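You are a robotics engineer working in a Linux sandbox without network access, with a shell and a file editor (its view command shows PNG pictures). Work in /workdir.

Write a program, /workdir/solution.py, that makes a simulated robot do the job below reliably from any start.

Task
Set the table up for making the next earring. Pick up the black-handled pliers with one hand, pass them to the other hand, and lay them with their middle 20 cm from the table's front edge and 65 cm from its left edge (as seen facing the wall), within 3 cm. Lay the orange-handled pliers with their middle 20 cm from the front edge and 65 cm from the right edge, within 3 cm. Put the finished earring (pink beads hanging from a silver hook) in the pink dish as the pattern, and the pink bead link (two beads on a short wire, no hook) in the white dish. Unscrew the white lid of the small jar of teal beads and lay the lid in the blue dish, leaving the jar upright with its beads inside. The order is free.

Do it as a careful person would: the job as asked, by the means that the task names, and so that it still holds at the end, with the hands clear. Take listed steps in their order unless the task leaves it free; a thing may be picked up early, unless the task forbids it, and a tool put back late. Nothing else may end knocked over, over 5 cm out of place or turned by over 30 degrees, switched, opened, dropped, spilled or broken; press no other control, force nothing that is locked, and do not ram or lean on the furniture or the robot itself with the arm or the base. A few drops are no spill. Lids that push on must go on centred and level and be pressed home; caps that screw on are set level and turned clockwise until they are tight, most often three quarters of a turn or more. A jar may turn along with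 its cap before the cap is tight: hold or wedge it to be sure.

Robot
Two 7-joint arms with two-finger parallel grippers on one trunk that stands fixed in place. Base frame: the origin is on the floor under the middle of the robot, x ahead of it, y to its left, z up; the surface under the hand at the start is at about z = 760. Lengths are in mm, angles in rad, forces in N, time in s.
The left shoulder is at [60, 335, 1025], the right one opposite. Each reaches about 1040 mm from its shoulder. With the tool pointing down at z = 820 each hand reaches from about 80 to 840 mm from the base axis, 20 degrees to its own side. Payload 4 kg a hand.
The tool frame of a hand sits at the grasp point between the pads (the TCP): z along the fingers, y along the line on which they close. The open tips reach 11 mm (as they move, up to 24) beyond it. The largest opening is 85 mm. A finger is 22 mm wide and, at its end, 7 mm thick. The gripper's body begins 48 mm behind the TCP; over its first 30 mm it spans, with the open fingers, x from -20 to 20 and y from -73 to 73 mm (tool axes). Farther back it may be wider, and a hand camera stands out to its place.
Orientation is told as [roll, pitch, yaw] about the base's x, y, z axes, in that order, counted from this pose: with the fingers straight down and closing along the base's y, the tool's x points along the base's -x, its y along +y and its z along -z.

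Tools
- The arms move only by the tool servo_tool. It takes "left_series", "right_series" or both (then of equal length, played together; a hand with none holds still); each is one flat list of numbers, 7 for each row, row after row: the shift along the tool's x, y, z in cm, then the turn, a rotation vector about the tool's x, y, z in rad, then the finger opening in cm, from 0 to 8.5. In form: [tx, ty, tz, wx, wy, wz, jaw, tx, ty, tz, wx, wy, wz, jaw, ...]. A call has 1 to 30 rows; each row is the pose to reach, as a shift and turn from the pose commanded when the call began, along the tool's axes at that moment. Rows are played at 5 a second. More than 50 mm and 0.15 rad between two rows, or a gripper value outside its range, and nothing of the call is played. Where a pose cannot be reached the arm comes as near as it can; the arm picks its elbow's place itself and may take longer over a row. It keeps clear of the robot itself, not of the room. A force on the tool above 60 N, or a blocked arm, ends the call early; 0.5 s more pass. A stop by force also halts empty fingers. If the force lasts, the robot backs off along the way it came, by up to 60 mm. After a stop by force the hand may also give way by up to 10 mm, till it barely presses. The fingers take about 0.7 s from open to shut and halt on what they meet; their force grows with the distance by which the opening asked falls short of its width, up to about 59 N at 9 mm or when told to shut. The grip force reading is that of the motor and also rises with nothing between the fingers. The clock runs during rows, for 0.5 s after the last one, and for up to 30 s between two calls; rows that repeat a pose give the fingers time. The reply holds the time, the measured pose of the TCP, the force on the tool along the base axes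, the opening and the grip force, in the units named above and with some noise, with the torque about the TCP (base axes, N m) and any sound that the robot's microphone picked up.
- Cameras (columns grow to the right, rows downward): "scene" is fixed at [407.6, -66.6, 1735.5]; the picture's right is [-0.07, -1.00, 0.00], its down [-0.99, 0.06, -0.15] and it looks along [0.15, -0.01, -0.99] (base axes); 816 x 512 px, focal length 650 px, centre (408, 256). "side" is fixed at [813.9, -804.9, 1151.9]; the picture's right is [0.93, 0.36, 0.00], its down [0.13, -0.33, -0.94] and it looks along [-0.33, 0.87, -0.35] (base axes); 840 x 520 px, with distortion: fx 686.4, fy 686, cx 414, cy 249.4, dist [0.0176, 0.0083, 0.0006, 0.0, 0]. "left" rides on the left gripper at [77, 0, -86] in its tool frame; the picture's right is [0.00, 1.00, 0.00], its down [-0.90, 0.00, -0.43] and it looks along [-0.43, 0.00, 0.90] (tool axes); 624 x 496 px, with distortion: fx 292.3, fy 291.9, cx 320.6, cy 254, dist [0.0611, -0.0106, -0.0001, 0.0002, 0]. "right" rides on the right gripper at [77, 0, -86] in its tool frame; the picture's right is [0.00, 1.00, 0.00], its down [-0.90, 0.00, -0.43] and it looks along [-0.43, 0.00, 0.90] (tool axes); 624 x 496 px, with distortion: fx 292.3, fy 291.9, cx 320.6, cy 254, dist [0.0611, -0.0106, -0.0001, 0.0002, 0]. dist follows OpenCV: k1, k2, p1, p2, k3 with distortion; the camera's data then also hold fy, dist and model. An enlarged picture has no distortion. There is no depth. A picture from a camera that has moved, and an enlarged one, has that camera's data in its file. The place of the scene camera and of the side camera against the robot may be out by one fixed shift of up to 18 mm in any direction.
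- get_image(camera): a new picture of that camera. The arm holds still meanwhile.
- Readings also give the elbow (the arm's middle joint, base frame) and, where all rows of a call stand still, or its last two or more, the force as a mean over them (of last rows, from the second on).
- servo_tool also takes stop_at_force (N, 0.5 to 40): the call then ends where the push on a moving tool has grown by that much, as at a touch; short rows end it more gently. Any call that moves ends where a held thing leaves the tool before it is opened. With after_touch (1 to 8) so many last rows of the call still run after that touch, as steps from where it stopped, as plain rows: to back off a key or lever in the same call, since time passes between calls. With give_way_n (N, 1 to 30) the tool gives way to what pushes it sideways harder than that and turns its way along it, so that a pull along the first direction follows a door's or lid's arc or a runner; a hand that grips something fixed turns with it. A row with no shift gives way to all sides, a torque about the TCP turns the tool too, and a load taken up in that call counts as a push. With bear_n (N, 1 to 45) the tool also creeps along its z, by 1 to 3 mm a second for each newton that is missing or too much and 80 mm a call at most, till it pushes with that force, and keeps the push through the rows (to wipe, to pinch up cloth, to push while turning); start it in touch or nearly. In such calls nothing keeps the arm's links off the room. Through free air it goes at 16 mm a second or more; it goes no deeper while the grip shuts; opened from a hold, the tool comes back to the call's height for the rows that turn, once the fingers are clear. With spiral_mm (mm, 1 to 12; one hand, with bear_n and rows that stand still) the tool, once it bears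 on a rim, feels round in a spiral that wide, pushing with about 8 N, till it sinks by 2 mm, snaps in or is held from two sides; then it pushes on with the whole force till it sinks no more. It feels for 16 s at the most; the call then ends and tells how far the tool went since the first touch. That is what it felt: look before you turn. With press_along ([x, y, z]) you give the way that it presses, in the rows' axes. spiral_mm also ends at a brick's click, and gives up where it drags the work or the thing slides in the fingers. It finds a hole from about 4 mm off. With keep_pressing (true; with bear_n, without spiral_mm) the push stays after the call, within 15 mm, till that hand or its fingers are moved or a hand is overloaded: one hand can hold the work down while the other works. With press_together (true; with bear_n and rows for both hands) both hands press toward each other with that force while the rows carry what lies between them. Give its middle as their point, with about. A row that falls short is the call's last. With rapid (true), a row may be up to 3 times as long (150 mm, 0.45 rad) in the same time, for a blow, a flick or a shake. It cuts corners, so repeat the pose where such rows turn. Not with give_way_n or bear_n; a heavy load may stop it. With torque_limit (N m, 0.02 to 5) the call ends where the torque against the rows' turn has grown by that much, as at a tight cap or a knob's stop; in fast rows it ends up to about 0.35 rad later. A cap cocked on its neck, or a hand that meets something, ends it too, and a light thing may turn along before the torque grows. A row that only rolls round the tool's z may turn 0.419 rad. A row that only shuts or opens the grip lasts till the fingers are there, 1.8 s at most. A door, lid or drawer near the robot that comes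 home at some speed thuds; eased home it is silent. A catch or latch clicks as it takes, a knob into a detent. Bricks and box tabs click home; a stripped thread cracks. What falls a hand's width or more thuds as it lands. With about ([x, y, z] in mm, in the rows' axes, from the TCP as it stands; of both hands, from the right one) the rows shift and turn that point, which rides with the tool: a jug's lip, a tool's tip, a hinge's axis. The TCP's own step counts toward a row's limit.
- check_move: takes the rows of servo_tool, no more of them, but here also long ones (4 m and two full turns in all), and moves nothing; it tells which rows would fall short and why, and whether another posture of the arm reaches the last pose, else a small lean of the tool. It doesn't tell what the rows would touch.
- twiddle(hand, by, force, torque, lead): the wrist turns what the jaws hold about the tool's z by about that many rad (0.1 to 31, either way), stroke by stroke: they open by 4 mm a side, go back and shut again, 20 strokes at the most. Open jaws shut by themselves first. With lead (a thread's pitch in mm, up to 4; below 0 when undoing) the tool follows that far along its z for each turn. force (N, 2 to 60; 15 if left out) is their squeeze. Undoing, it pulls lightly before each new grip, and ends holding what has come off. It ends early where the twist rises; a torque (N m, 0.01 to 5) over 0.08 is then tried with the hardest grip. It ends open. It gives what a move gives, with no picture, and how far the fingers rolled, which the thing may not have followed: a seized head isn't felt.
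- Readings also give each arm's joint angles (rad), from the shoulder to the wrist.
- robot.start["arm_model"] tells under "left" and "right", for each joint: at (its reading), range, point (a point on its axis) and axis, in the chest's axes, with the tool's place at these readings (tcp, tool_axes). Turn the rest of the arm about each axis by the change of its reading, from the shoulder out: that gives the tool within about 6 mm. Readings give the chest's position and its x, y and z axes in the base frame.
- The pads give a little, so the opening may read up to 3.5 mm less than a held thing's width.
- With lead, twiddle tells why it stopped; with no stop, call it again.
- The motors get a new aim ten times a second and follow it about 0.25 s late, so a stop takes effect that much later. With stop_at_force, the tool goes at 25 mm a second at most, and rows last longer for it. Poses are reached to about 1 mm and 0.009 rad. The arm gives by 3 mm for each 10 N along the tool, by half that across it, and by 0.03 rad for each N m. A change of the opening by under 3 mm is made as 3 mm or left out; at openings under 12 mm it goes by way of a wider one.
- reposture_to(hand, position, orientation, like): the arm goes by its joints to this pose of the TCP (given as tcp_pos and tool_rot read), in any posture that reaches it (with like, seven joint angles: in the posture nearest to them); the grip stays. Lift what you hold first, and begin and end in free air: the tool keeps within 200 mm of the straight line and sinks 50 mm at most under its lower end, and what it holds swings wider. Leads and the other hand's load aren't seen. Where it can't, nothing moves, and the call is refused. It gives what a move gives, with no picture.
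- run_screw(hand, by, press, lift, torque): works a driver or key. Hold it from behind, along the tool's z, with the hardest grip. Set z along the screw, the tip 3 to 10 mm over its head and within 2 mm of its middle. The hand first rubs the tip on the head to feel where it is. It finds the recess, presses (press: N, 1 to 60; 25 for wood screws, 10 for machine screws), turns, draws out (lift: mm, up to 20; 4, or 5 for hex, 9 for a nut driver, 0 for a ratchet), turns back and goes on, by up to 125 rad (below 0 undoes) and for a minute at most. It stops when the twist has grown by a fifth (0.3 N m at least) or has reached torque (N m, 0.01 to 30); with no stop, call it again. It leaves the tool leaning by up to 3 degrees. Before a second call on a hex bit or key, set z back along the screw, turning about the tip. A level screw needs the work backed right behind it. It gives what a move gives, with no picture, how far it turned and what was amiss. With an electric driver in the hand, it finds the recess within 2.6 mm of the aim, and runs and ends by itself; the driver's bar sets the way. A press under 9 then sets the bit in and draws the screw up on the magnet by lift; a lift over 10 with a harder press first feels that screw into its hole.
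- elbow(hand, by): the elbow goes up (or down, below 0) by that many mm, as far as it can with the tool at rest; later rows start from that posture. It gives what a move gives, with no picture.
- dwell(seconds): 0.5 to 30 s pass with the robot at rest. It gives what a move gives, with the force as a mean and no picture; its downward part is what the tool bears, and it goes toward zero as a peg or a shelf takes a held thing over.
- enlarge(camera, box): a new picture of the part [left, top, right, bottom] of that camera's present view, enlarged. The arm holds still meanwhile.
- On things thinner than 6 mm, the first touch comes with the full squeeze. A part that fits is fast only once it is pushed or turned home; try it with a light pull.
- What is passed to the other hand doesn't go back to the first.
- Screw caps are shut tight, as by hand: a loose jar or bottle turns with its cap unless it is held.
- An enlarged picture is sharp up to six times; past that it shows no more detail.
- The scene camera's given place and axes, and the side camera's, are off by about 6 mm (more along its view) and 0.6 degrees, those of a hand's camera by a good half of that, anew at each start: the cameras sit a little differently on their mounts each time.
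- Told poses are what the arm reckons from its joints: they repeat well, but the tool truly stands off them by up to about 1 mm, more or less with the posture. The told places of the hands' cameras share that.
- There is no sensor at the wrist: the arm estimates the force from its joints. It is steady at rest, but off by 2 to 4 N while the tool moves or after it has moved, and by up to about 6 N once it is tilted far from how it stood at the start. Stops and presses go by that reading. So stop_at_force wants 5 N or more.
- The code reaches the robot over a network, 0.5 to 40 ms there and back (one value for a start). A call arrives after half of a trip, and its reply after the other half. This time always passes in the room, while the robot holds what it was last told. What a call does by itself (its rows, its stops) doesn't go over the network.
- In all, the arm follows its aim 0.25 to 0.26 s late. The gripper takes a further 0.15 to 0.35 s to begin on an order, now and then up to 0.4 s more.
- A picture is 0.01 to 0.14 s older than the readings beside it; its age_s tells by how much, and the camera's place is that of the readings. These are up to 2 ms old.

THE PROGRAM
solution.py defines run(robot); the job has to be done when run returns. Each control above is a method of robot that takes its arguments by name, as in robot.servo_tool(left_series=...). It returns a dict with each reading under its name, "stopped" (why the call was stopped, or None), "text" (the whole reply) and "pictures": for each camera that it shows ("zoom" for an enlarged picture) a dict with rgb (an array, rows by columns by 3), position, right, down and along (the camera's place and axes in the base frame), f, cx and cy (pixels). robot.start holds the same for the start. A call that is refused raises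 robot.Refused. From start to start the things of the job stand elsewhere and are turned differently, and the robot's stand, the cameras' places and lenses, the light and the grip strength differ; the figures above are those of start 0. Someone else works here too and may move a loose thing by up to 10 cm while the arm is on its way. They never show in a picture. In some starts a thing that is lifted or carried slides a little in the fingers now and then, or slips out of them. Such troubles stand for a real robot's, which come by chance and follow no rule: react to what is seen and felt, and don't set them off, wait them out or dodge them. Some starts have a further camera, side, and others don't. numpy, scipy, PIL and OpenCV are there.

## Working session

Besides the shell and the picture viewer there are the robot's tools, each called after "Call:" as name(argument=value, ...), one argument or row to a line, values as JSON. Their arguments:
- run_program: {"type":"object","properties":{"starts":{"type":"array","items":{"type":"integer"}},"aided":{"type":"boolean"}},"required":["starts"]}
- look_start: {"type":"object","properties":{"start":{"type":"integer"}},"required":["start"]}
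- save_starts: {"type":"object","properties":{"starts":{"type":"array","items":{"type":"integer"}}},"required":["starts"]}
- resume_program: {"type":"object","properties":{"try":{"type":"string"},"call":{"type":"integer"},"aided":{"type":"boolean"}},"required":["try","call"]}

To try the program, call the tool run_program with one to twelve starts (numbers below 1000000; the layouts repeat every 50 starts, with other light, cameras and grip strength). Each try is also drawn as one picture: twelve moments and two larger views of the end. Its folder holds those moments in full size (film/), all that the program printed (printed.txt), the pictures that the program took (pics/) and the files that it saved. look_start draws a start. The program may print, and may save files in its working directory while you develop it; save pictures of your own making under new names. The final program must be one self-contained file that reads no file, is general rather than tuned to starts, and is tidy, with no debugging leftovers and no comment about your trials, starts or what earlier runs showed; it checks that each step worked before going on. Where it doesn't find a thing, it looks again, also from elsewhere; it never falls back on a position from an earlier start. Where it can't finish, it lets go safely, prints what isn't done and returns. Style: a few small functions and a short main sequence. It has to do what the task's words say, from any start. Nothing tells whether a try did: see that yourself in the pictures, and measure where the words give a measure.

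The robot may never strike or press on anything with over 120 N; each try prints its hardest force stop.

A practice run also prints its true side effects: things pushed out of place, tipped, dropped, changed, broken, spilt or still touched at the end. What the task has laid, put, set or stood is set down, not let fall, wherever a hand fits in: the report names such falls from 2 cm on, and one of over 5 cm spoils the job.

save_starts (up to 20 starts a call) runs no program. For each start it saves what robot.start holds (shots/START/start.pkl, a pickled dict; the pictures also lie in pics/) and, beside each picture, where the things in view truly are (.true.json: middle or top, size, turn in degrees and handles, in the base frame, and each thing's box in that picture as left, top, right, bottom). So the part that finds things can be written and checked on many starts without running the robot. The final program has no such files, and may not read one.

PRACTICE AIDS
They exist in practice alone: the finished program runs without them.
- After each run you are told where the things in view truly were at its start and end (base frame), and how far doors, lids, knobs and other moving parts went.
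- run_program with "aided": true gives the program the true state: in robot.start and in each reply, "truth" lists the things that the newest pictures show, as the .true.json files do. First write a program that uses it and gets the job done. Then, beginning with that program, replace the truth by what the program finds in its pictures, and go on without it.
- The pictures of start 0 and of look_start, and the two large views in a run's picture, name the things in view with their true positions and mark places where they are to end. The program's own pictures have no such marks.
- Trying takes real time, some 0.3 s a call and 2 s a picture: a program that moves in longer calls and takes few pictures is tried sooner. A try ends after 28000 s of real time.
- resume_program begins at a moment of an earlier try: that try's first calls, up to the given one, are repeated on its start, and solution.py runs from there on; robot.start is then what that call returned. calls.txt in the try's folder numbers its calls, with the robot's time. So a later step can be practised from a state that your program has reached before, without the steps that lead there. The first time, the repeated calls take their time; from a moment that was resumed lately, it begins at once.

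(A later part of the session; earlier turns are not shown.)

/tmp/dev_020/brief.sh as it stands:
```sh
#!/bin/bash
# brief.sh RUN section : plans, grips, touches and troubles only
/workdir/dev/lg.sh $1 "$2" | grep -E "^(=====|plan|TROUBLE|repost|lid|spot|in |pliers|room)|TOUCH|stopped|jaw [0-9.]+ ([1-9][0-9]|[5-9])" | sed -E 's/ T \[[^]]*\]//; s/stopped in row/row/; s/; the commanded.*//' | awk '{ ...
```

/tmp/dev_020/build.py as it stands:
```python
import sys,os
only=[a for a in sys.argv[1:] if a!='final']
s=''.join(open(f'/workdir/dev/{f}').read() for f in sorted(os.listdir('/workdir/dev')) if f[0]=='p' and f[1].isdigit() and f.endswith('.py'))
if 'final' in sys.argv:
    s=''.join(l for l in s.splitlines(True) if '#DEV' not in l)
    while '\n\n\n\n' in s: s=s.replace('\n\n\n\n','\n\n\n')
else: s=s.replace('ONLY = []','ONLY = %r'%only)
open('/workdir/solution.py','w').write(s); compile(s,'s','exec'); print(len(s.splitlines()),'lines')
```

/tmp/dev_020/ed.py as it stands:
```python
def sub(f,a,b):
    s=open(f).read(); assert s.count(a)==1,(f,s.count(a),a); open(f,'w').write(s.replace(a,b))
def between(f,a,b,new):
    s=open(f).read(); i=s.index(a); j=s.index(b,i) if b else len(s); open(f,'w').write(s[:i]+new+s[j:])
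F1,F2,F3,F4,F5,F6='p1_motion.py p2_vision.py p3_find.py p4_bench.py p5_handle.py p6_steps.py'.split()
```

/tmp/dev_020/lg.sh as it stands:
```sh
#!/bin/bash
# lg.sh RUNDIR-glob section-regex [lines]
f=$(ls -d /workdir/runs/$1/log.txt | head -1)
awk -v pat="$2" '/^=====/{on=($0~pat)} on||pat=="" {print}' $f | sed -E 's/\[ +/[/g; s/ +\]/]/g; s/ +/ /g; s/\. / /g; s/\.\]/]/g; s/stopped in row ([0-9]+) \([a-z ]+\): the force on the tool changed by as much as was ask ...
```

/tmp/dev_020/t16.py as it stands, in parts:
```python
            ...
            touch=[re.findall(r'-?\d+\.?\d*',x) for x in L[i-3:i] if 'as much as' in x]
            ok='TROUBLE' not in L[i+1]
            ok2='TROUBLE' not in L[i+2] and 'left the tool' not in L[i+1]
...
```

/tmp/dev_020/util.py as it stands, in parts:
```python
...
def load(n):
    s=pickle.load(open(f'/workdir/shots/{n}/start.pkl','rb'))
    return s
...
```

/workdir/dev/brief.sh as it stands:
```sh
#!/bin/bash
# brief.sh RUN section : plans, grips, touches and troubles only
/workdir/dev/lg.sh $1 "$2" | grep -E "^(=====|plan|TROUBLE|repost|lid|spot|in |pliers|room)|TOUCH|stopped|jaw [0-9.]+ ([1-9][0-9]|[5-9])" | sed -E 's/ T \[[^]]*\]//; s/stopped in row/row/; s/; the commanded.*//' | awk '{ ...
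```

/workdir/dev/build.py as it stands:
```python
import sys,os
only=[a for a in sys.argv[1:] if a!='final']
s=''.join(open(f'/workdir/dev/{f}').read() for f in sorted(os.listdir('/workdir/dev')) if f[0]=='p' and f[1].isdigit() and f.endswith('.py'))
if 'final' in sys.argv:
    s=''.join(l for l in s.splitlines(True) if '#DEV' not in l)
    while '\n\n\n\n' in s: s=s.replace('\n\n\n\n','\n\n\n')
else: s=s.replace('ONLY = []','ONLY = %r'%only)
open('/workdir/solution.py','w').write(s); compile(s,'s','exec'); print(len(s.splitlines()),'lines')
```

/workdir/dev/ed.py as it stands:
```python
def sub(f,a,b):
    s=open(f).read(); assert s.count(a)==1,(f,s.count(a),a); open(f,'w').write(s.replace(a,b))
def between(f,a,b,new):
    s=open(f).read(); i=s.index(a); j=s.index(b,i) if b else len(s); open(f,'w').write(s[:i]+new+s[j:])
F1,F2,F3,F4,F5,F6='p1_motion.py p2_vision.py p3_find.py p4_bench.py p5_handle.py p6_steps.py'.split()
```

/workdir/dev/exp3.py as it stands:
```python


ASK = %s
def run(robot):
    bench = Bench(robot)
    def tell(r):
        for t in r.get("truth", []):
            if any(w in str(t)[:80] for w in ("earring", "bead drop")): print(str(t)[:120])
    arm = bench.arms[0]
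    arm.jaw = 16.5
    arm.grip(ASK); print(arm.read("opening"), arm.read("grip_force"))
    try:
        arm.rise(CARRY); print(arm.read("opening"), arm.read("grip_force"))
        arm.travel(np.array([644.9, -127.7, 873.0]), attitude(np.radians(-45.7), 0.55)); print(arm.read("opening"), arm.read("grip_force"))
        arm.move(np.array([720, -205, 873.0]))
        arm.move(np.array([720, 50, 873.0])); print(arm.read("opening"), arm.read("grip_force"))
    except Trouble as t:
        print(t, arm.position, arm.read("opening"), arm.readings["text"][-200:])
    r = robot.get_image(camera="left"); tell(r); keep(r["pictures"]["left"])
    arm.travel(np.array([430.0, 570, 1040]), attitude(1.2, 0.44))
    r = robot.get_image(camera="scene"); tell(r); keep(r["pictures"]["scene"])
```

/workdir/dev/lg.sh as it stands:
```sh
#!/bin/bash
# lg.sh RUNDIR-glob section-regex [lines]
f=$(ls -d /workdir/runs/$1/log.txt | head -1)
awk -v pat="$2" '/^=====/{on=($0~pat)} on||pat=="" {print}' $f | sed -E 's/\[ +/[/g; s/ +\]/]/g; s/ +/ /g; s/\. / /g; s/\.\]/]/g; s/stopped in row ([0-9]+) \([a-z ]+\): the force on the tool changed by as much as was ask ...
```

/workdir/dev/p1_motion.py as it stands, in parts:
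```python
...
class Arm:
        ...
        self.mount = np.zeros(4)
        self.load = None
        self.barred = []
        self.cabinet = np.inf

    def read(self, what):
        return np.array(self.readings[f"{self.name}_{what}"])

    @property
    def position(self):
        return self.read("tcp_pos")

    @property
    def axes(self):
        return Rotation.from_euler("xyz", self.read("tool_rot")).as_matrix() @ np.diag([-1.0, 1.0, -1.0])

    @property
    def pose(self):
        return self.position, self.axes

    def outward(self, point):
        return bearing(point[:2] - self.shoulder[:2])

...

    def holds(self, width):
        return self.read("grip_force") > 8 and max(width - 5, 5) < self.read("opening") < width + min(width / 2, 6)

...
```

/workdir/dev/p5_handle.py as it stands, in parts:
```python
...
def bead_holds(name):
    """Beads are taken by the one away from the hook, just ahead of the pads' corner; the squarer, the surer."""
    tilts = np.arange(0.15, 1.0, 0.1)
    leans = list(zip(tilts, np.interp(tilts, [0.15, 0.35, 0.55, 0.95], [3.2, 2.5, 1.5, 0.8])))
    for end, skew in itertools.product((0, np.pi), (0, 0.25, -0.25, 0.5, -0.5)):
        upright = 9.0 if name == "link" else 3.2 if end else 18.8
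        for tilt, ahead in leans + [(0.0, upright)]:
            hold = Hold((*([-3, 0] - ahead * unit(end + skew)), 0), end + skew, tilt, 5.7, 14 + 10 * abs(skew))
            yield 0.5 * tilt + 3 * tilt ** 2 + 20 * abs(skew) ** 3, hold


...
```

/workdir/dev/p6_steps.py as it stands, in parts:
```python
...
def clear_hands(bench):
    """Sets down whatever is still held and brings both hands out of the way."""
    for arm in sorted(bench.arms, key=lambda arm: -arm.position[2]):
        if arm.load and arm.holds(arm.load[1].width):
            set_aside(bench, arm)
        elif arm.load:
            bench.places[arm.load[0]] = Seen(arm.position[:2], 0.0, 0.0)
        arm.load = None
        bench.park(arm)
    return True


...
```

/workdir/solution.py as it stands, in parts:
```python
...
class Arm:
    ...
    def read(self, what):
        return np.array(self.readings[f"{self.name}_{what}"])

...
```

```bash
cd /workdir/dev; W=200 ./lg.sh 024_start1429 "" | cut -c1-150; python build.py; python -c "print(open('exp3.py').read()%2.5)" >> ../solution.py
```

```text
 48.7 left [817.9 83.9 786.6] [-0.2 -0.1 0.1] [24 26 0] F [-0.1 1 0] T [-0.02 0.02 0.09] jaw 5.6 56.6 [0.63 1.05 -1.09] 
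 50.0 left [818.5 84.1 871.7] [0.6 0.2 0.1] [24 26 0] F [-0.9 0.1 1.1] T [0 -0.11 0.08] jaw 5.6 56.8 [0.59 1.22 -1] 
 52.8 left [644.8 -127.3 873.1] [-0.1 0.4 0.1] [-46 32 0] F [0.5 1.3 -1.6] T [-0.15 -0.02 -0.08] jaw 4.0 55.1 [0.75 0.57 -0.33] 
 54.4 left [720.7 -204.9 872.8] [0.7 0.1 -0.2] [-46 32 0] F [0.2 2 -1.1] T [-0.34 -0.05 -0.11] jaw 4.0 54.7 [0.69 0.88 -0.09] 
 56.9 left [719 50.2 872.8] [-1 0.2 -0.2] [-46 32 -0] F [0.2 0.7 -0.8] T [-0.04 -0.02 -0.08] jaw 3.2 54.6 [0.7 0.59 0.04] 
pic 1
 60.9 left [429.6 569.1 1041.3] [-0.4 -0.9 1.3] [69 25 0] F [-1.6 0.3 -1.6] T [0.1 -0.32 0.01] jaw 3.2 54.6 [0.42 0.92 -1.07] 
pic 2
1426 lines
```

Call:
resume_program(
  try="022_start1429",
  call=41,
  aided=true,
)

```text
start 1429: the program ran to its end; ended at 61 s after 10 calls; force stops 0; side effects: earring drop is still touched; picture: runs/025_start1429/film.png
truly, at the start (base frame, mm): flat-nose pliers middle [739.0, -14.0, 765.0], turned -90.0 degrees; work table top [650.0, 50.0, 760.0], turned -90.0 degrees; round-nose pliers middle [556.0, -68.0, 766.0], turned -90.0 degrees; sorting dish middle [710.0, -210.0, 772.0], turned -90.0 degrees; bead link middle [694.0, 146.0, 763.0], turned 114.0 degrees; sorting dish middle [629.0, -110.0, 772.0], turned -177.0 degrees; teal bead jar middle [480.0, -190.0, 789.0], turned -90.0 degrees; sorting dish middle [443.0, 86.0, 772.0], turned -136.0 degrees; jar lid middle [480.0, -190.0, 815.0], turned -90.0 degrees; round-nose pliers handle middle [530.0, -72.0, 766.0], turned to -0.0 degrees (shut 0.0, open 15.0); steel bangle middle [650.0, -285.0, 762.0], turned -90.0 degrees; brass bangle middle [620.0, -370.0, 762.0], turned -90.0 degrees; ear hook middle [605.0, 126.0, 761.0], turned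 -29.0 degrees; sponge middle [580.0, -480.0, 776.0]; ear hook middle [621.0, 100.0, 761.0], turned -5.0 degrees; ear hook middle [633.0, 187.0, 761.0], turned -151.0 degrees
truly, at the end (base frame, mm): flat-nose pliers middle [739.0, -14.0, 765.0], turned -90.0 degrees; work table top [650.0, 50.0, 760.0], turned -90.0 degrees; round-nose pliers middle [556.0, -68.0, 766.0], turned -90.0 degrees; bead earring middle [438.0, 584.0, 1005.0], turned -25.0 degrees; sorting dish middle [710.0, -210.0, 772.0], turned -90.0 degrees; bead link middle [694.0, 146.0, 763.0], turned 114.0 degrees; sorting dish middle [629.0, -110.0, 772.0], turned -177.0 degrees; teal bead jar middle [480.0, -190.0, 789.0], turned -90.0 degrees; sorting dish middle [443.0, 86.0, 772.0], turned -136.0 degrees; bead drop middle [431.0, 578.0, 1016.0], turned to 7.4 degrees (shut -125.0, open 125.0); kitchen scale tare button middle [524.0, 615.0, 779.0], slid to -0.0 (shut 0.0, open 2.0); sponge middle [580.0, -480.0, 776.0]; water jug middle [630.0, -625.0, 832.0], turned -70.0 degrees; kitchen scale middle [610.0, 670.0, 769.0], turned -90.0 degrees; brass bangle middle [620.0, -370.0, 762.0], turned -90.0 degrees; jar lid middle [480.0, -190.0, 815.0], turned -90.0 degrees
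truly, parts that move: round-nose pliers handle turns from 0 (shut) to 15 (open) degrees: -0 at the start, -0 to -0 on the way, -0 at the end; bead drop turns from -125 (shut) to 125 (open) degrees: -101.7 at the start, -101.7 to 8.2 on the way, 7.4 at the end; flat-nose pliers handle turns from 0 (shut) to 24 (open) degrees: -0 at the start, -0 to -0 on the way, -0 at the end; kitchen scale tare button slides from 0 (shut) to 2 (open) mm: -0 at the start, -0 to -0 on the way, -0 at the end
5.6 56.6
5.6 56.8
4.0 55.1
3.2 54.7
{'name': 'bead earring', 'centre': [731.0, 34.0, 840.0], 'size': [20.0, 20.0, 4.0], 'yaw': -137.0, 'tilt': 88, 'foot_top
{'name': 'bead drop', 'centre': [728.0, 43.0, 849.0], 'moves': 'turns', 'axis': [0.68, -0.73, 0.03], 'pivot': [734.0, 37
{'name': 'bead earring', 'centre': [438.0, 584.0, 1005.0], 'size': [20.0, 20.0, 4.0], 'yaw': -25.0, 'tilt': 87, 'foot_to
{'name': 'bead drop', 'centre': [431.0, 578.0, 1016.0], 'moves': 'turns', 'axis': [0.42, 0.9, 0.05], 'pivot': [434.0, 58
```

```bash
cd /workdir/dev; python build.py; for s in 262 528 1257; do echo == $s; C=150 ./brief.sh 022_start$s "" | grep -B5 -A2 TROUBLE | head -44; done
```

```text
1426 lines
== 262
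spot black pliers [([807.7, 20.0], 24, 0.85)]
plan 0.34 right [-69.9 44.8 -0] [-0.13 0.75 10 26] [807.7 20] 24
 186.4 right [717.8 28.8 784.8] [0.3 -0.7 5.7] [17 43 0] F [0.8 0 2.7] jaw 25.5 0.0 [1.09 -0.11 -1.55] TOUCH 17 
 189.1 right [717.9 28.9 785.6] [0 0.1 0.1] [17 43 0] F [1.9 -0.8 1.4] jaw 9.5 37.3 [1.09 -0.11 -1.55] 
in hand [5.8 -0.5] -3.7 0.9000808987874098
TROUBLE the fingers closed on nothing
plan 0.12 right [-69.9 44.8 -0] [-0.13 0.75 10 19] [610.8 45.1] 15
 218.1 right [389 51 869.8] [-0.1 0.1 -0.2] [8 43 0] F [0.8 -0.1 -0.6] jaw 9.5 37.5 [1.7 1.33 -2.43] 
--
spot black pliers [([613.3, 37.4], 9, 0.93)]
plan 0.57 right [-69.9 44.8 -0] [-0.13 0.75 10 26] [613.3 37.4] 9
spot black pliers [([609.5, 36.0], 7, 0.88)]
plan 0.38 right [-69.9 44.8 -0] [-0.13 0.75 10 26] [609.5 36] 7
 255.0 right [526.2 72 784.8] [0 -0 5.7] [-0 43 -0] F [-0.2 -0.5 2.7] jaw 25.8 0.1 [1.83 1.19 -2.29] TOUCH 17 
TROUBLE the fingers closed on nothing
spot black pliers [([646.8, -17.1], 25, 0.9)]
spot black pliers [([647.6, -18.6], 25, 0.95)]
== 528
spot orange pliers [([542.3, 55.9], 86, 0.88)]
plan 0.81 left [-45.2 -20.3 -0] [3.5 0.3 10 26] [542.3 55.9] 86
spot orange pliers [([542.7, 56.0], 86, 0.89)]
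plan 0.69 left [-45.2 -20.3 -0] [3.5 0.3 10 26] [542.7 56] 86
 126.4 left [560.7 6.9 786.2] [-0 0.6 5.9] [-73 17 0] F [-1.4 -0.5 0.3] jaw 26.4 0.1 [0.49 0.61 0.43] TOUCH 16 
TROUBLE the fingers closed on nothing
spot orange pliers [([494.0, 72.5], -111, 0.9)]
plan 0.75 right [-45.2 20.3 -0] [2.78 0.3 10 26] [494 72.5] -111
--
spot black pliers [([761.2, 73.8], 26, 0.83)]
plan 1.02 right [-65.5 44.3 -0] [-0.17 0.75 10 26] [761.2 73.8] 26
spot black pliers [([757.2, 69.1], 24, 0.82)]
plan 0.35 right [-65.5 44.3 -0] [-0.17 0.75 10 26] [757.2 69.1] 24
 203.4 right [671.3 80.1 808] [0.2 -0.6 28.9] [14 43 0] F [3.5 1.9 0.5] jaw 26.4 0.0 [1.8 0.67 -1.83] TOUCH 6 
TROUBLE something is in the way
spot black pliers [([761.9, 72.9], 26, 0.87)]
plan 1.07 right [-69.9 -44.8 -0] [0.13 0.75 10 26] [761.9 72.9] 26
== 1257
plan 2.86 left [-4.1 -0.3 0] [0.25 0.75 5.7 16.5] [894.3 269.3] -57
spot earring [([893.6, 269.7], -54, 0.93)]
plan 2.81 left [-4.1 -0.3 0] [0.25 0.75 5.7 16.5] [893.6 269.7] -54
 48.6 left [884.8 279.2 785.2] [0.3 0.9 5.7] [-40 43 0] F [-1.3 0.1 0.9] jaw 16.8 0.1 [0.65 0.64 0.67] TOUCH 17 
 51.0 left [884.9 279 785.5] [0 0 0.3] [-40 43 0] F [-0.6 0.7 0.7] jaw 3.2 21.0 [0.65 0.64 0.67] 
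TROUBLE the fingers closed on nothing
spot earring [([895.2, 268.4], -44, 0.93)]
plan 2.38 left [-4.3 -0.3 0] [0.25 0.65 5.7 16.5] [895.2 268.4] -44
spot earring [([895.1, 268.7], -44, 0.96)]
plan 2.35 left [-4.3 -0.3 0] [0.25 0.65 5.7 16.5] [895.1 268.7] -44
 73.8 left [887.9 275.8 786] [1.4 1.3 -0.1] [-29 38 0] F [0.4 0.9 0.3] jaw 2.0 0.1 [0.57 0.56 0.36] row 1 (left hand): the held thing left the tool; t
TROUBLE row 1 (left hand): the held thing left the tool
spot earring [([901.9, 230.2], -174, 0.47)]
plan 2.21 left [-1.7 -0 0] [3.14 0.65 5.7 14] [901.9 230.2] -174
--
plan 3.57 left [-1.7 0.3 0] [3.39 0.65 5.7 16.5] [901.7 230.2] -175
spot earring []
spot earring [([901.8, 230.1], -175, 0.62)]
plan 3.72 left [-2.1 -0.2 0] [2.89 0.85 5.7 16.5] [901.8 230.1] -175
 197.7 left [893.2 231.9 789.4] [0.2 -0.3 10.8] [-9 49 -0] F [0.5 -0.1 -2.3] jaw 16.8 0.1 [1.22 -0.16 -1.32] TOUCH 11 
TROUBLE the fingers closed on nothing
spot earring [([899.6, 233.1], -159, 0.94)]
plan 2.22 left [-1.7 -0 0] [3.14 0.65 5.7 14] [899.6 233.1] -159
```

```bash
cd /workdir/dev; sed -i "s/ok='TROUBLE' not in L\[i+1\]/ok=not any('closed on' in x or 'left the tool' in x for x in L[i:i+3])/" t16.py; python t16.py | sed 's/np.float64//'; W=150 ./lg.sh 022_start262 "pass and" | grep -A12 -m1 "in hand"
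```

```text
('earring', 0.0) [24, 3]
('earring', 0.15) [19, 3]
('earring', 0.25) [8, 0]
('earring', 0.35) [17, 0]
('earring', 0.45) [11, 5]
('earring', 0.55) [6, 0]
('earring', 0.65) [11, 2]
('earring', 0.75) [7, 1]
('earring', 0.85) [2, 2]
('link', 0.0) [61, 0]
('link', 0.15) [17, 0]
('link', 0.25) [15, 0]
('014_start17', 'earring', 'left', 0.15, -0.75, 1, (4.5), 0.0, 48.7, '8.1', False, True)
('015_start20', 'earring', 'left', 0.15, 0.5, 1, (4.5), 3.0, 48.5, '5.8', False, True)
('016_start32', 'earring', 'right', 0.45, 0.75, 1, (2.1), 2.9, 0.1, '5.9', False, True)
('016_start34', 'earring', 'right', 0.0, 0.25, 0, (17.0), 2.2, 0.1, '5.8', False, True)
('016_start34', 'earring', 'right', 0.0, 0.75, 1, (5.0), 2.2, 0.0, '5.6', False, False)
('017_start170', 'earring', 'left', 0.15, 0.25, 1, (4.5), 3.2, 0.1, '5.6', False, True)
('017_start170', 'earring', 'left', 0.0, 0.75, 0, (17.0), 3.2, 22.0, '5.4', False, True)
('017_start57', 'earring', 'left', 0.65, 0.5, 0, (1.3), 3.2, 22.1, '5.8', False, True)
('017_start57', 'earring', 'left', 0.45, 0.75, 0, (2.1), 2.7, 0.2, '6.', False, True)
('020_start809', 'earring', 'left', 0.45, -0.0, 1, (2.0), 2.0, 0.1, '14.8', False, False)
('020_start809', 'earring', 'left', 0.85, -0.0, 1, (1.0), 1.6, 0.2, '13.7', False, False)
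('020_start809', 'earring', 'left', 0.45, -0.0, 1, (2.0), 3.1, 0.0, '13.5', False, False)
('020_start809', 'earring', 'left', 0.45, 0.5, 1, (2.1), 2.3, 0.0, '14.6', False, False)
('022_start1257', 'earring', 'left', 0.75, 0.25, 0, (1.1), 3.2, 21.0, '5.7', False, False)
('022_start1257', 'earring', 'left', 0.65, 0.25, 0, (1.3), 2.0, 0.1, '-', False, False)
('022_start1257', 'earring', 'left', 0.85, -0.25, 1, (0.9), 2.0, 0.1, '10.8', False, False)
in hand [5.8 -0.5] -3.7 0.9000808987874098
 199.7 left [559.1 53 908.2] [0.9 -0.9 -0.2] [-59 37 -0] F [-0.5 2.4 -0.5] T [-0.19 -0.11 -0.12] jaw 32.3 0.1 [-1.16 0.54 1.74] 
 202.6 left [565 43 868.2] [-0.1 0.8 0.2] [-59 37 -0] F [-0.7 3.3 0.1] T [-0.32 -0.09 -0.01] jaw 32.3 0.1 [-1.32 0.48 1.91] 
 204.3 left [564.9 42.7 868.6] [-0.1 -0.3 0.4] [-59 37 -0] F [0 3 -0.6] T [-0.31 -0.26 -0.02] jaw 2.3 0.1 [-1.31 0.48 1.9] 
 206.1 left [564.9 42.7 868.7] [0 0 0.1] [-59 37 -0] F [0 3 -0.5] T [-0.31 -0.27 -0.03] jaw 32.3 0.0 [-1.31 0.48 1.9] 
TROUBLE the fingers closed on nothing
 210.7 left [430.4 571.3 1037.1] [0.4 1.3 -2.9] [69 25 -0] F [-0.1 1.5 0.7] T [-0.44 -0.12 -0.04] jaw 85.1 0.2 [-0.55 0.98 -0.09] 
plan 0.12 right [-69.9 44.8 -0] [-0.13 0.75 10 19] [610.8 45.1] 15
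 218.1 right [389 51 869.8] [-0.1 0.1 -0.2] [8 43 0] F [0.8 -0.1 -0.6] T [-0.14 -0.03 -0.33] jaw 9.5 37.5 [1.7 1.33 -2.43] 
pic 39
glance right [611 45] []
plan 0.06 right [-69.9 44.8 -0] [-0.13 0.75 10 19] [610.8 45.1] 15
 221.0 right [523.4 68.7 869] [0.2 -0.4 -1.3] [8 43 -0] F [0.2 -0.2 -0.6] T [-0.22 0.08 -0.32] jaw 9.5 37.6 [1.78 1.16 -2.08] 
```

```bash
cd /workdir/dev; cat >> t16.py <<'E'
c=collections.defaultdict(lambda:[0,0])
for r in rows:
    if r[9]!='-' and float(r[9])>8: continue
    k=(r[1],abs(r[4]),'low' if r[3]<0.4 else 'mid' if r[3]<0.6 else 'high'); c[k][0]+=1; c[k][1]+=not r[-2]
for k in sorted(c): print('K',k,c[k])
E
python t16.py | grep ^K; W=150 ./lg.sh 022_start262 "pass and" | grep -B8 -m1 "in hand"; W=150 ./lg.sh 022_start1257 "earring" | grep -n -E "^pic|^plan|TROUBLE|spot earring \[\(" | head -24 | cut -c1-60
```

```text
K ('earring', 0.0, 'high') [9, 0]
K ('earring', 0.0, 'low') [18, 0]
K ('earring', 0.0, 'mid') [5, 0]
K ('earring', 0.25, 'high') [5, 2]
K ('earring', 0.25, 'low') [33, 2]
K ('earring', 0.25, 'mid') [7, 0]
K ('earring', 0.5, 'high') [4, 1]
K ('earring', 0.5, 'low') [9, 1]
K ('earring', 0.75, 'low') [4, 2]
K ('earring', 0.75, 'mid') [2, 2]
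K ('link', 0.0, 'low') [84, 0]
K ('link', 0.25, 'low') [8, 0]
K ('link', 0.5, 'low') [1, 0]
 182.6 right [716.9 29.5 824.9] [-0.6 0 0.1] [17 43 0] F [0.9 -0.8 1.1] T [-0.22 0.3 -0.26] jaw 25.5 0.0 [1.2 0.06 -1.51] 
 186.4 right [717.8 28.8 784.8] [0.3 -0.7 5.7] [17 43 0] F [0.8 0 2.7] T [-0.38 0.36 -0.4] jaw 25.5 0.0 [1.09 -0.11 -1.55] TOUCH 17 
 187.4 right [717.9 28.8 785.5] [0.1 0 -0.1] [17 43 0] F [2 -1 1.3] T [-0.24 0.43 -0.27] jaw 25.5 0.1 [1.09 -0.1 -1.55] 
 189.1 right [717.9 28.9 785.6] [0 0.1 0.1] [17 43 0] F [1.9 -0.8 1.4] T [-0.21 0.43 -0.24] jaw 9.5 37.3 [1.09 -0.11 -1.55] 
 190.4 right [717.3 29.5 870.9] [-0.6 0.6 0.3] [17 43 0] F [-0.6 1 -0.4] T [-0.33 0.02 -0.31] jaw 9.1 37.1 [1.13 0.24 -1.3] 
 193.1 right [485.1 0.4 868.3] [-0 -0.8 -2] [83 43 -0] F [0.4 -0.7 -0.6] T [-0.12 0.29 -0.15] jaw 9.1 37.6 [1.74 -0.8 -0.81] 
 198.0 left [494.5 143.5 954.5] [-0.4 0.3 -0.5] [-56 37 0] F [0.9 3.5 -0.6] T [-0.31 0.02 -0.31] jaw 84.7 0.0 [-1.11 0.62 1.8] 
pic 38
in hand [5.8 -0.5] -3.7 0.9000808987874098
2:pic 10
4:pic 11
6:pic 12
7:pic 13
8:pic 14
9:pic 15
12:pic 16
14:pic 17
15:spot earring [([894.3, 269.3], -57, 0.94)]
16:plan 2.86 left [-4.1 -0.3 0] [0.25 0.75 5.7 16.5] [894.3 
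18:pic 18
20:pic 19
21:spot earring [([893.6, 269.7], -54, 0.93)]
22:plan 2.81 left [-4.1 -0.3 0] [0.25 0.75 5.7 16.5] [893.6 
29:TROUBLE the fingers closed on nothing
33:pic 20
35:pic 21
36:spot earring [([895.2, 268.4], -44, 0.93)]
37:plan 2.38 left [-4.3 -0.3 0] [0.25 0.65 5.7 16.5] [895.2 
39:pic 22
41:pic 23
42:spot earring [([895.1, 268.7], -44, 0.96)]
43:plan 2.35 left [-4.3 -0.3 0] [0.25 0.65 5.7 16.5] [895.1 
49:TROUBLE stopped in row 1 (left hand): the held thing left
```

```bash
cd /workdir/dev; W=190 ./lg.sh 022_start1203 "" | sed -E 's/ F \[[^]]*\] T \[[^]]*\]//' | grep -B22 -A8 TROUBLE
```

```text
 343.6 left [530.4 -184.1 837.8] [2.2 1.1 0.3] [-61 35 0] jaw 44.1 59.4 [0.93 0.31 -0.43] 
 346.3 left [529.5 -186.1 850.8] [-0.9 -2 -1] [-61 35 0] jaw 44.1 59.8 [0.91 0.34 -0.4] 
 347.5 left [520.8 -170.2 894.9] [-0.4 0.9 -0.5] [-61 35 -0] jaw 44.1 59.8 [0.85 0.42 -0.35] 
 349.0 left [531.2 -75 919.7] [-0.4 -0.7 0.7] [-90 34 0] jaw 44.1 59.9 [0.92 0.9 0.4] 
plan 1.17 left [-2 0 3] [0 0.6 45 57] [407.5 -59.7] 30
 350.6 right [530.8 -202.4 800.6] [0 -0.1 0] [91 56 0] jaw 60.3 0.0 [-1.39 1.62 2.82] 
 352.0 right [530.4 -201.4 870.3] [-0.4 1 0.3] [91 56 0] jaw 60.3 0.1 [-1.32 1.67 2.72] 
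 357.2 right [429.6 -471.2 1040.1] [-0.4 -1.2 0.1] [-69 25 0] jaw 85.2 0.0 [-0.73 1.24 -0.05] 
 357.9 right [431.2 -469.7 1039.8] [1.2 0.3 -0.2] [-69 25 -0] jaw 85.2 0.0 [-0.73 1.24 -0.07] 
check left left hand would fall short: row 13, 14, 15, 16, 17, 18, 19 (row 13: the arm would meet the other arm; short by 7.0 mm and 0.07 rad; another posture of the arm reaches the last pos
check left left hand would fall short: row 8, 9, 10, 11, 12, 13, 14, 15, 16, 17, 18, 19 (row 8: joint 6 at its end (1 is at the shoulder); short by 7.0 mm and 0.122 rad; another posture of t
detour 1
 358.9 left [531.4 -75.1 960.4] [0.1 -0.1 0.4] [-90 34 0] jaw 44.1 59.4 [0.85 0.97 0.42] 
check left left hand would fall short: row 6, 7, 8, 9, 10, 11, 12, 13, 14, 15, 16 (row 6: the arm would meet the other arm; short by 11.0 mm and 0.14 rad; another posture of the arm reaches 
check left left hand would fall short: row 12, 13, 14, 15, 16, 17, 18, 19 (row 12: the arm would meet the robot's body; short by 13.0 mm and 0.122 rad; another posture of the arm reaches the
check left left hand would fall short: row 8, 9, 10, 11, 12, 13, 14, 15, 16, 17, 18, 19 (row 8: joint 6 at its end (1 is at the shoulder); short by 13.0 mm and 0.244 rad; another posture of 
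detour 2
 359.7 left [531.4 -75.1 960.4] [0 0 0] [-90 34 0] jaw 44.1 60.2 [0.85 0.97 0.42] 
 363.9 left [520.8 270.3 991.3] [0.8 0.3 1.3] [-0 11 0] jaw 44.1 59.3 [0.62 1.08 -0.68] 
check left left hand would fall short: row 10, 11, 12, 13, 14, 15, 16, 17, 18, 19, 20 (row 10: the arm would meet the other arm; short by 25.0 mm and 0.052 rad; another posture of the arm re
check left left hand would fall short: row 7, 8, 9, 10, 11, 12, 13, 14 (row 7: the arm would meet the other arm; short by 11.0 mm and 0.017 rad; another posture of the arm reaches the last p
check left left hand would fall short: row 13, 14, 15, 16, 17 (row 13: joint 6, 7 at its end (1 is at the shoulder); short by 15.0 mm and 0.244 rad; another posture of the arm reaches the la
TROUBLE a pose is out of reach
plan 0.10 left [-2 0 3] [0 0.6 45 54] [573.7 52.2] -45
 369.2 left [489.7 136.3 869.9] [-0.2 0.2 -0.1] [-45 34 -0] jaw 44.1 59.8 [1.28 -0.2 -0.76] 
pic 43
glance left [574 52] []
plan 0.01 left [-2 0 3] [0 0.6 45 54] [573.7 52.2] -45
 372.7 left [570.2 55.3 871.9] [0.1 -0.6 -0.3] [-45 34 -0] jaw 44.1 60.1 [1.28 0.26 -0.75] 
 374.2 left [570.6 55.9 827.7] [0.5 -0 0.5] [-45 35 0] jaw 44.1 59.7 [1.3 -0.15 -0.91] 
 378.2 left [569.9 55.9 783.9] [-0.2 -0 2.4] [-45 35 0] jaw 44.1 59.6 [1.03 -0.32 -0.68] TOUCH 17 
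```

```bash
cd /workdir/dev; cat > e3.py <<'E'
from ed import *
sub(F5, "yield 0.5 * tilt + 3 * tilt ** 2 + 20 * abs(skew) ** 3, hold", "yield 0.5 * tilt + 2.5 * tilt ** 2 + 4.5 * abs(skew), hold")
sub(F6, "if arm.load and arm.holds(arm.load[1].width):", "if arm.load and arm.gripping:")
sub(F1, '''    def holds(self, width):
        return self.read("grip_force") > 8 and max(''', '''    def holds(self, width):
        return self.gripping and max(''')
sub(F1, '''    def outward(self, point):''', '''    @property
    def gripping(self):
        return self.read("grip_force") > 8

    def outward(self, point):''')
E
python e3.py; python build.py
```

```text
1430 lines
```

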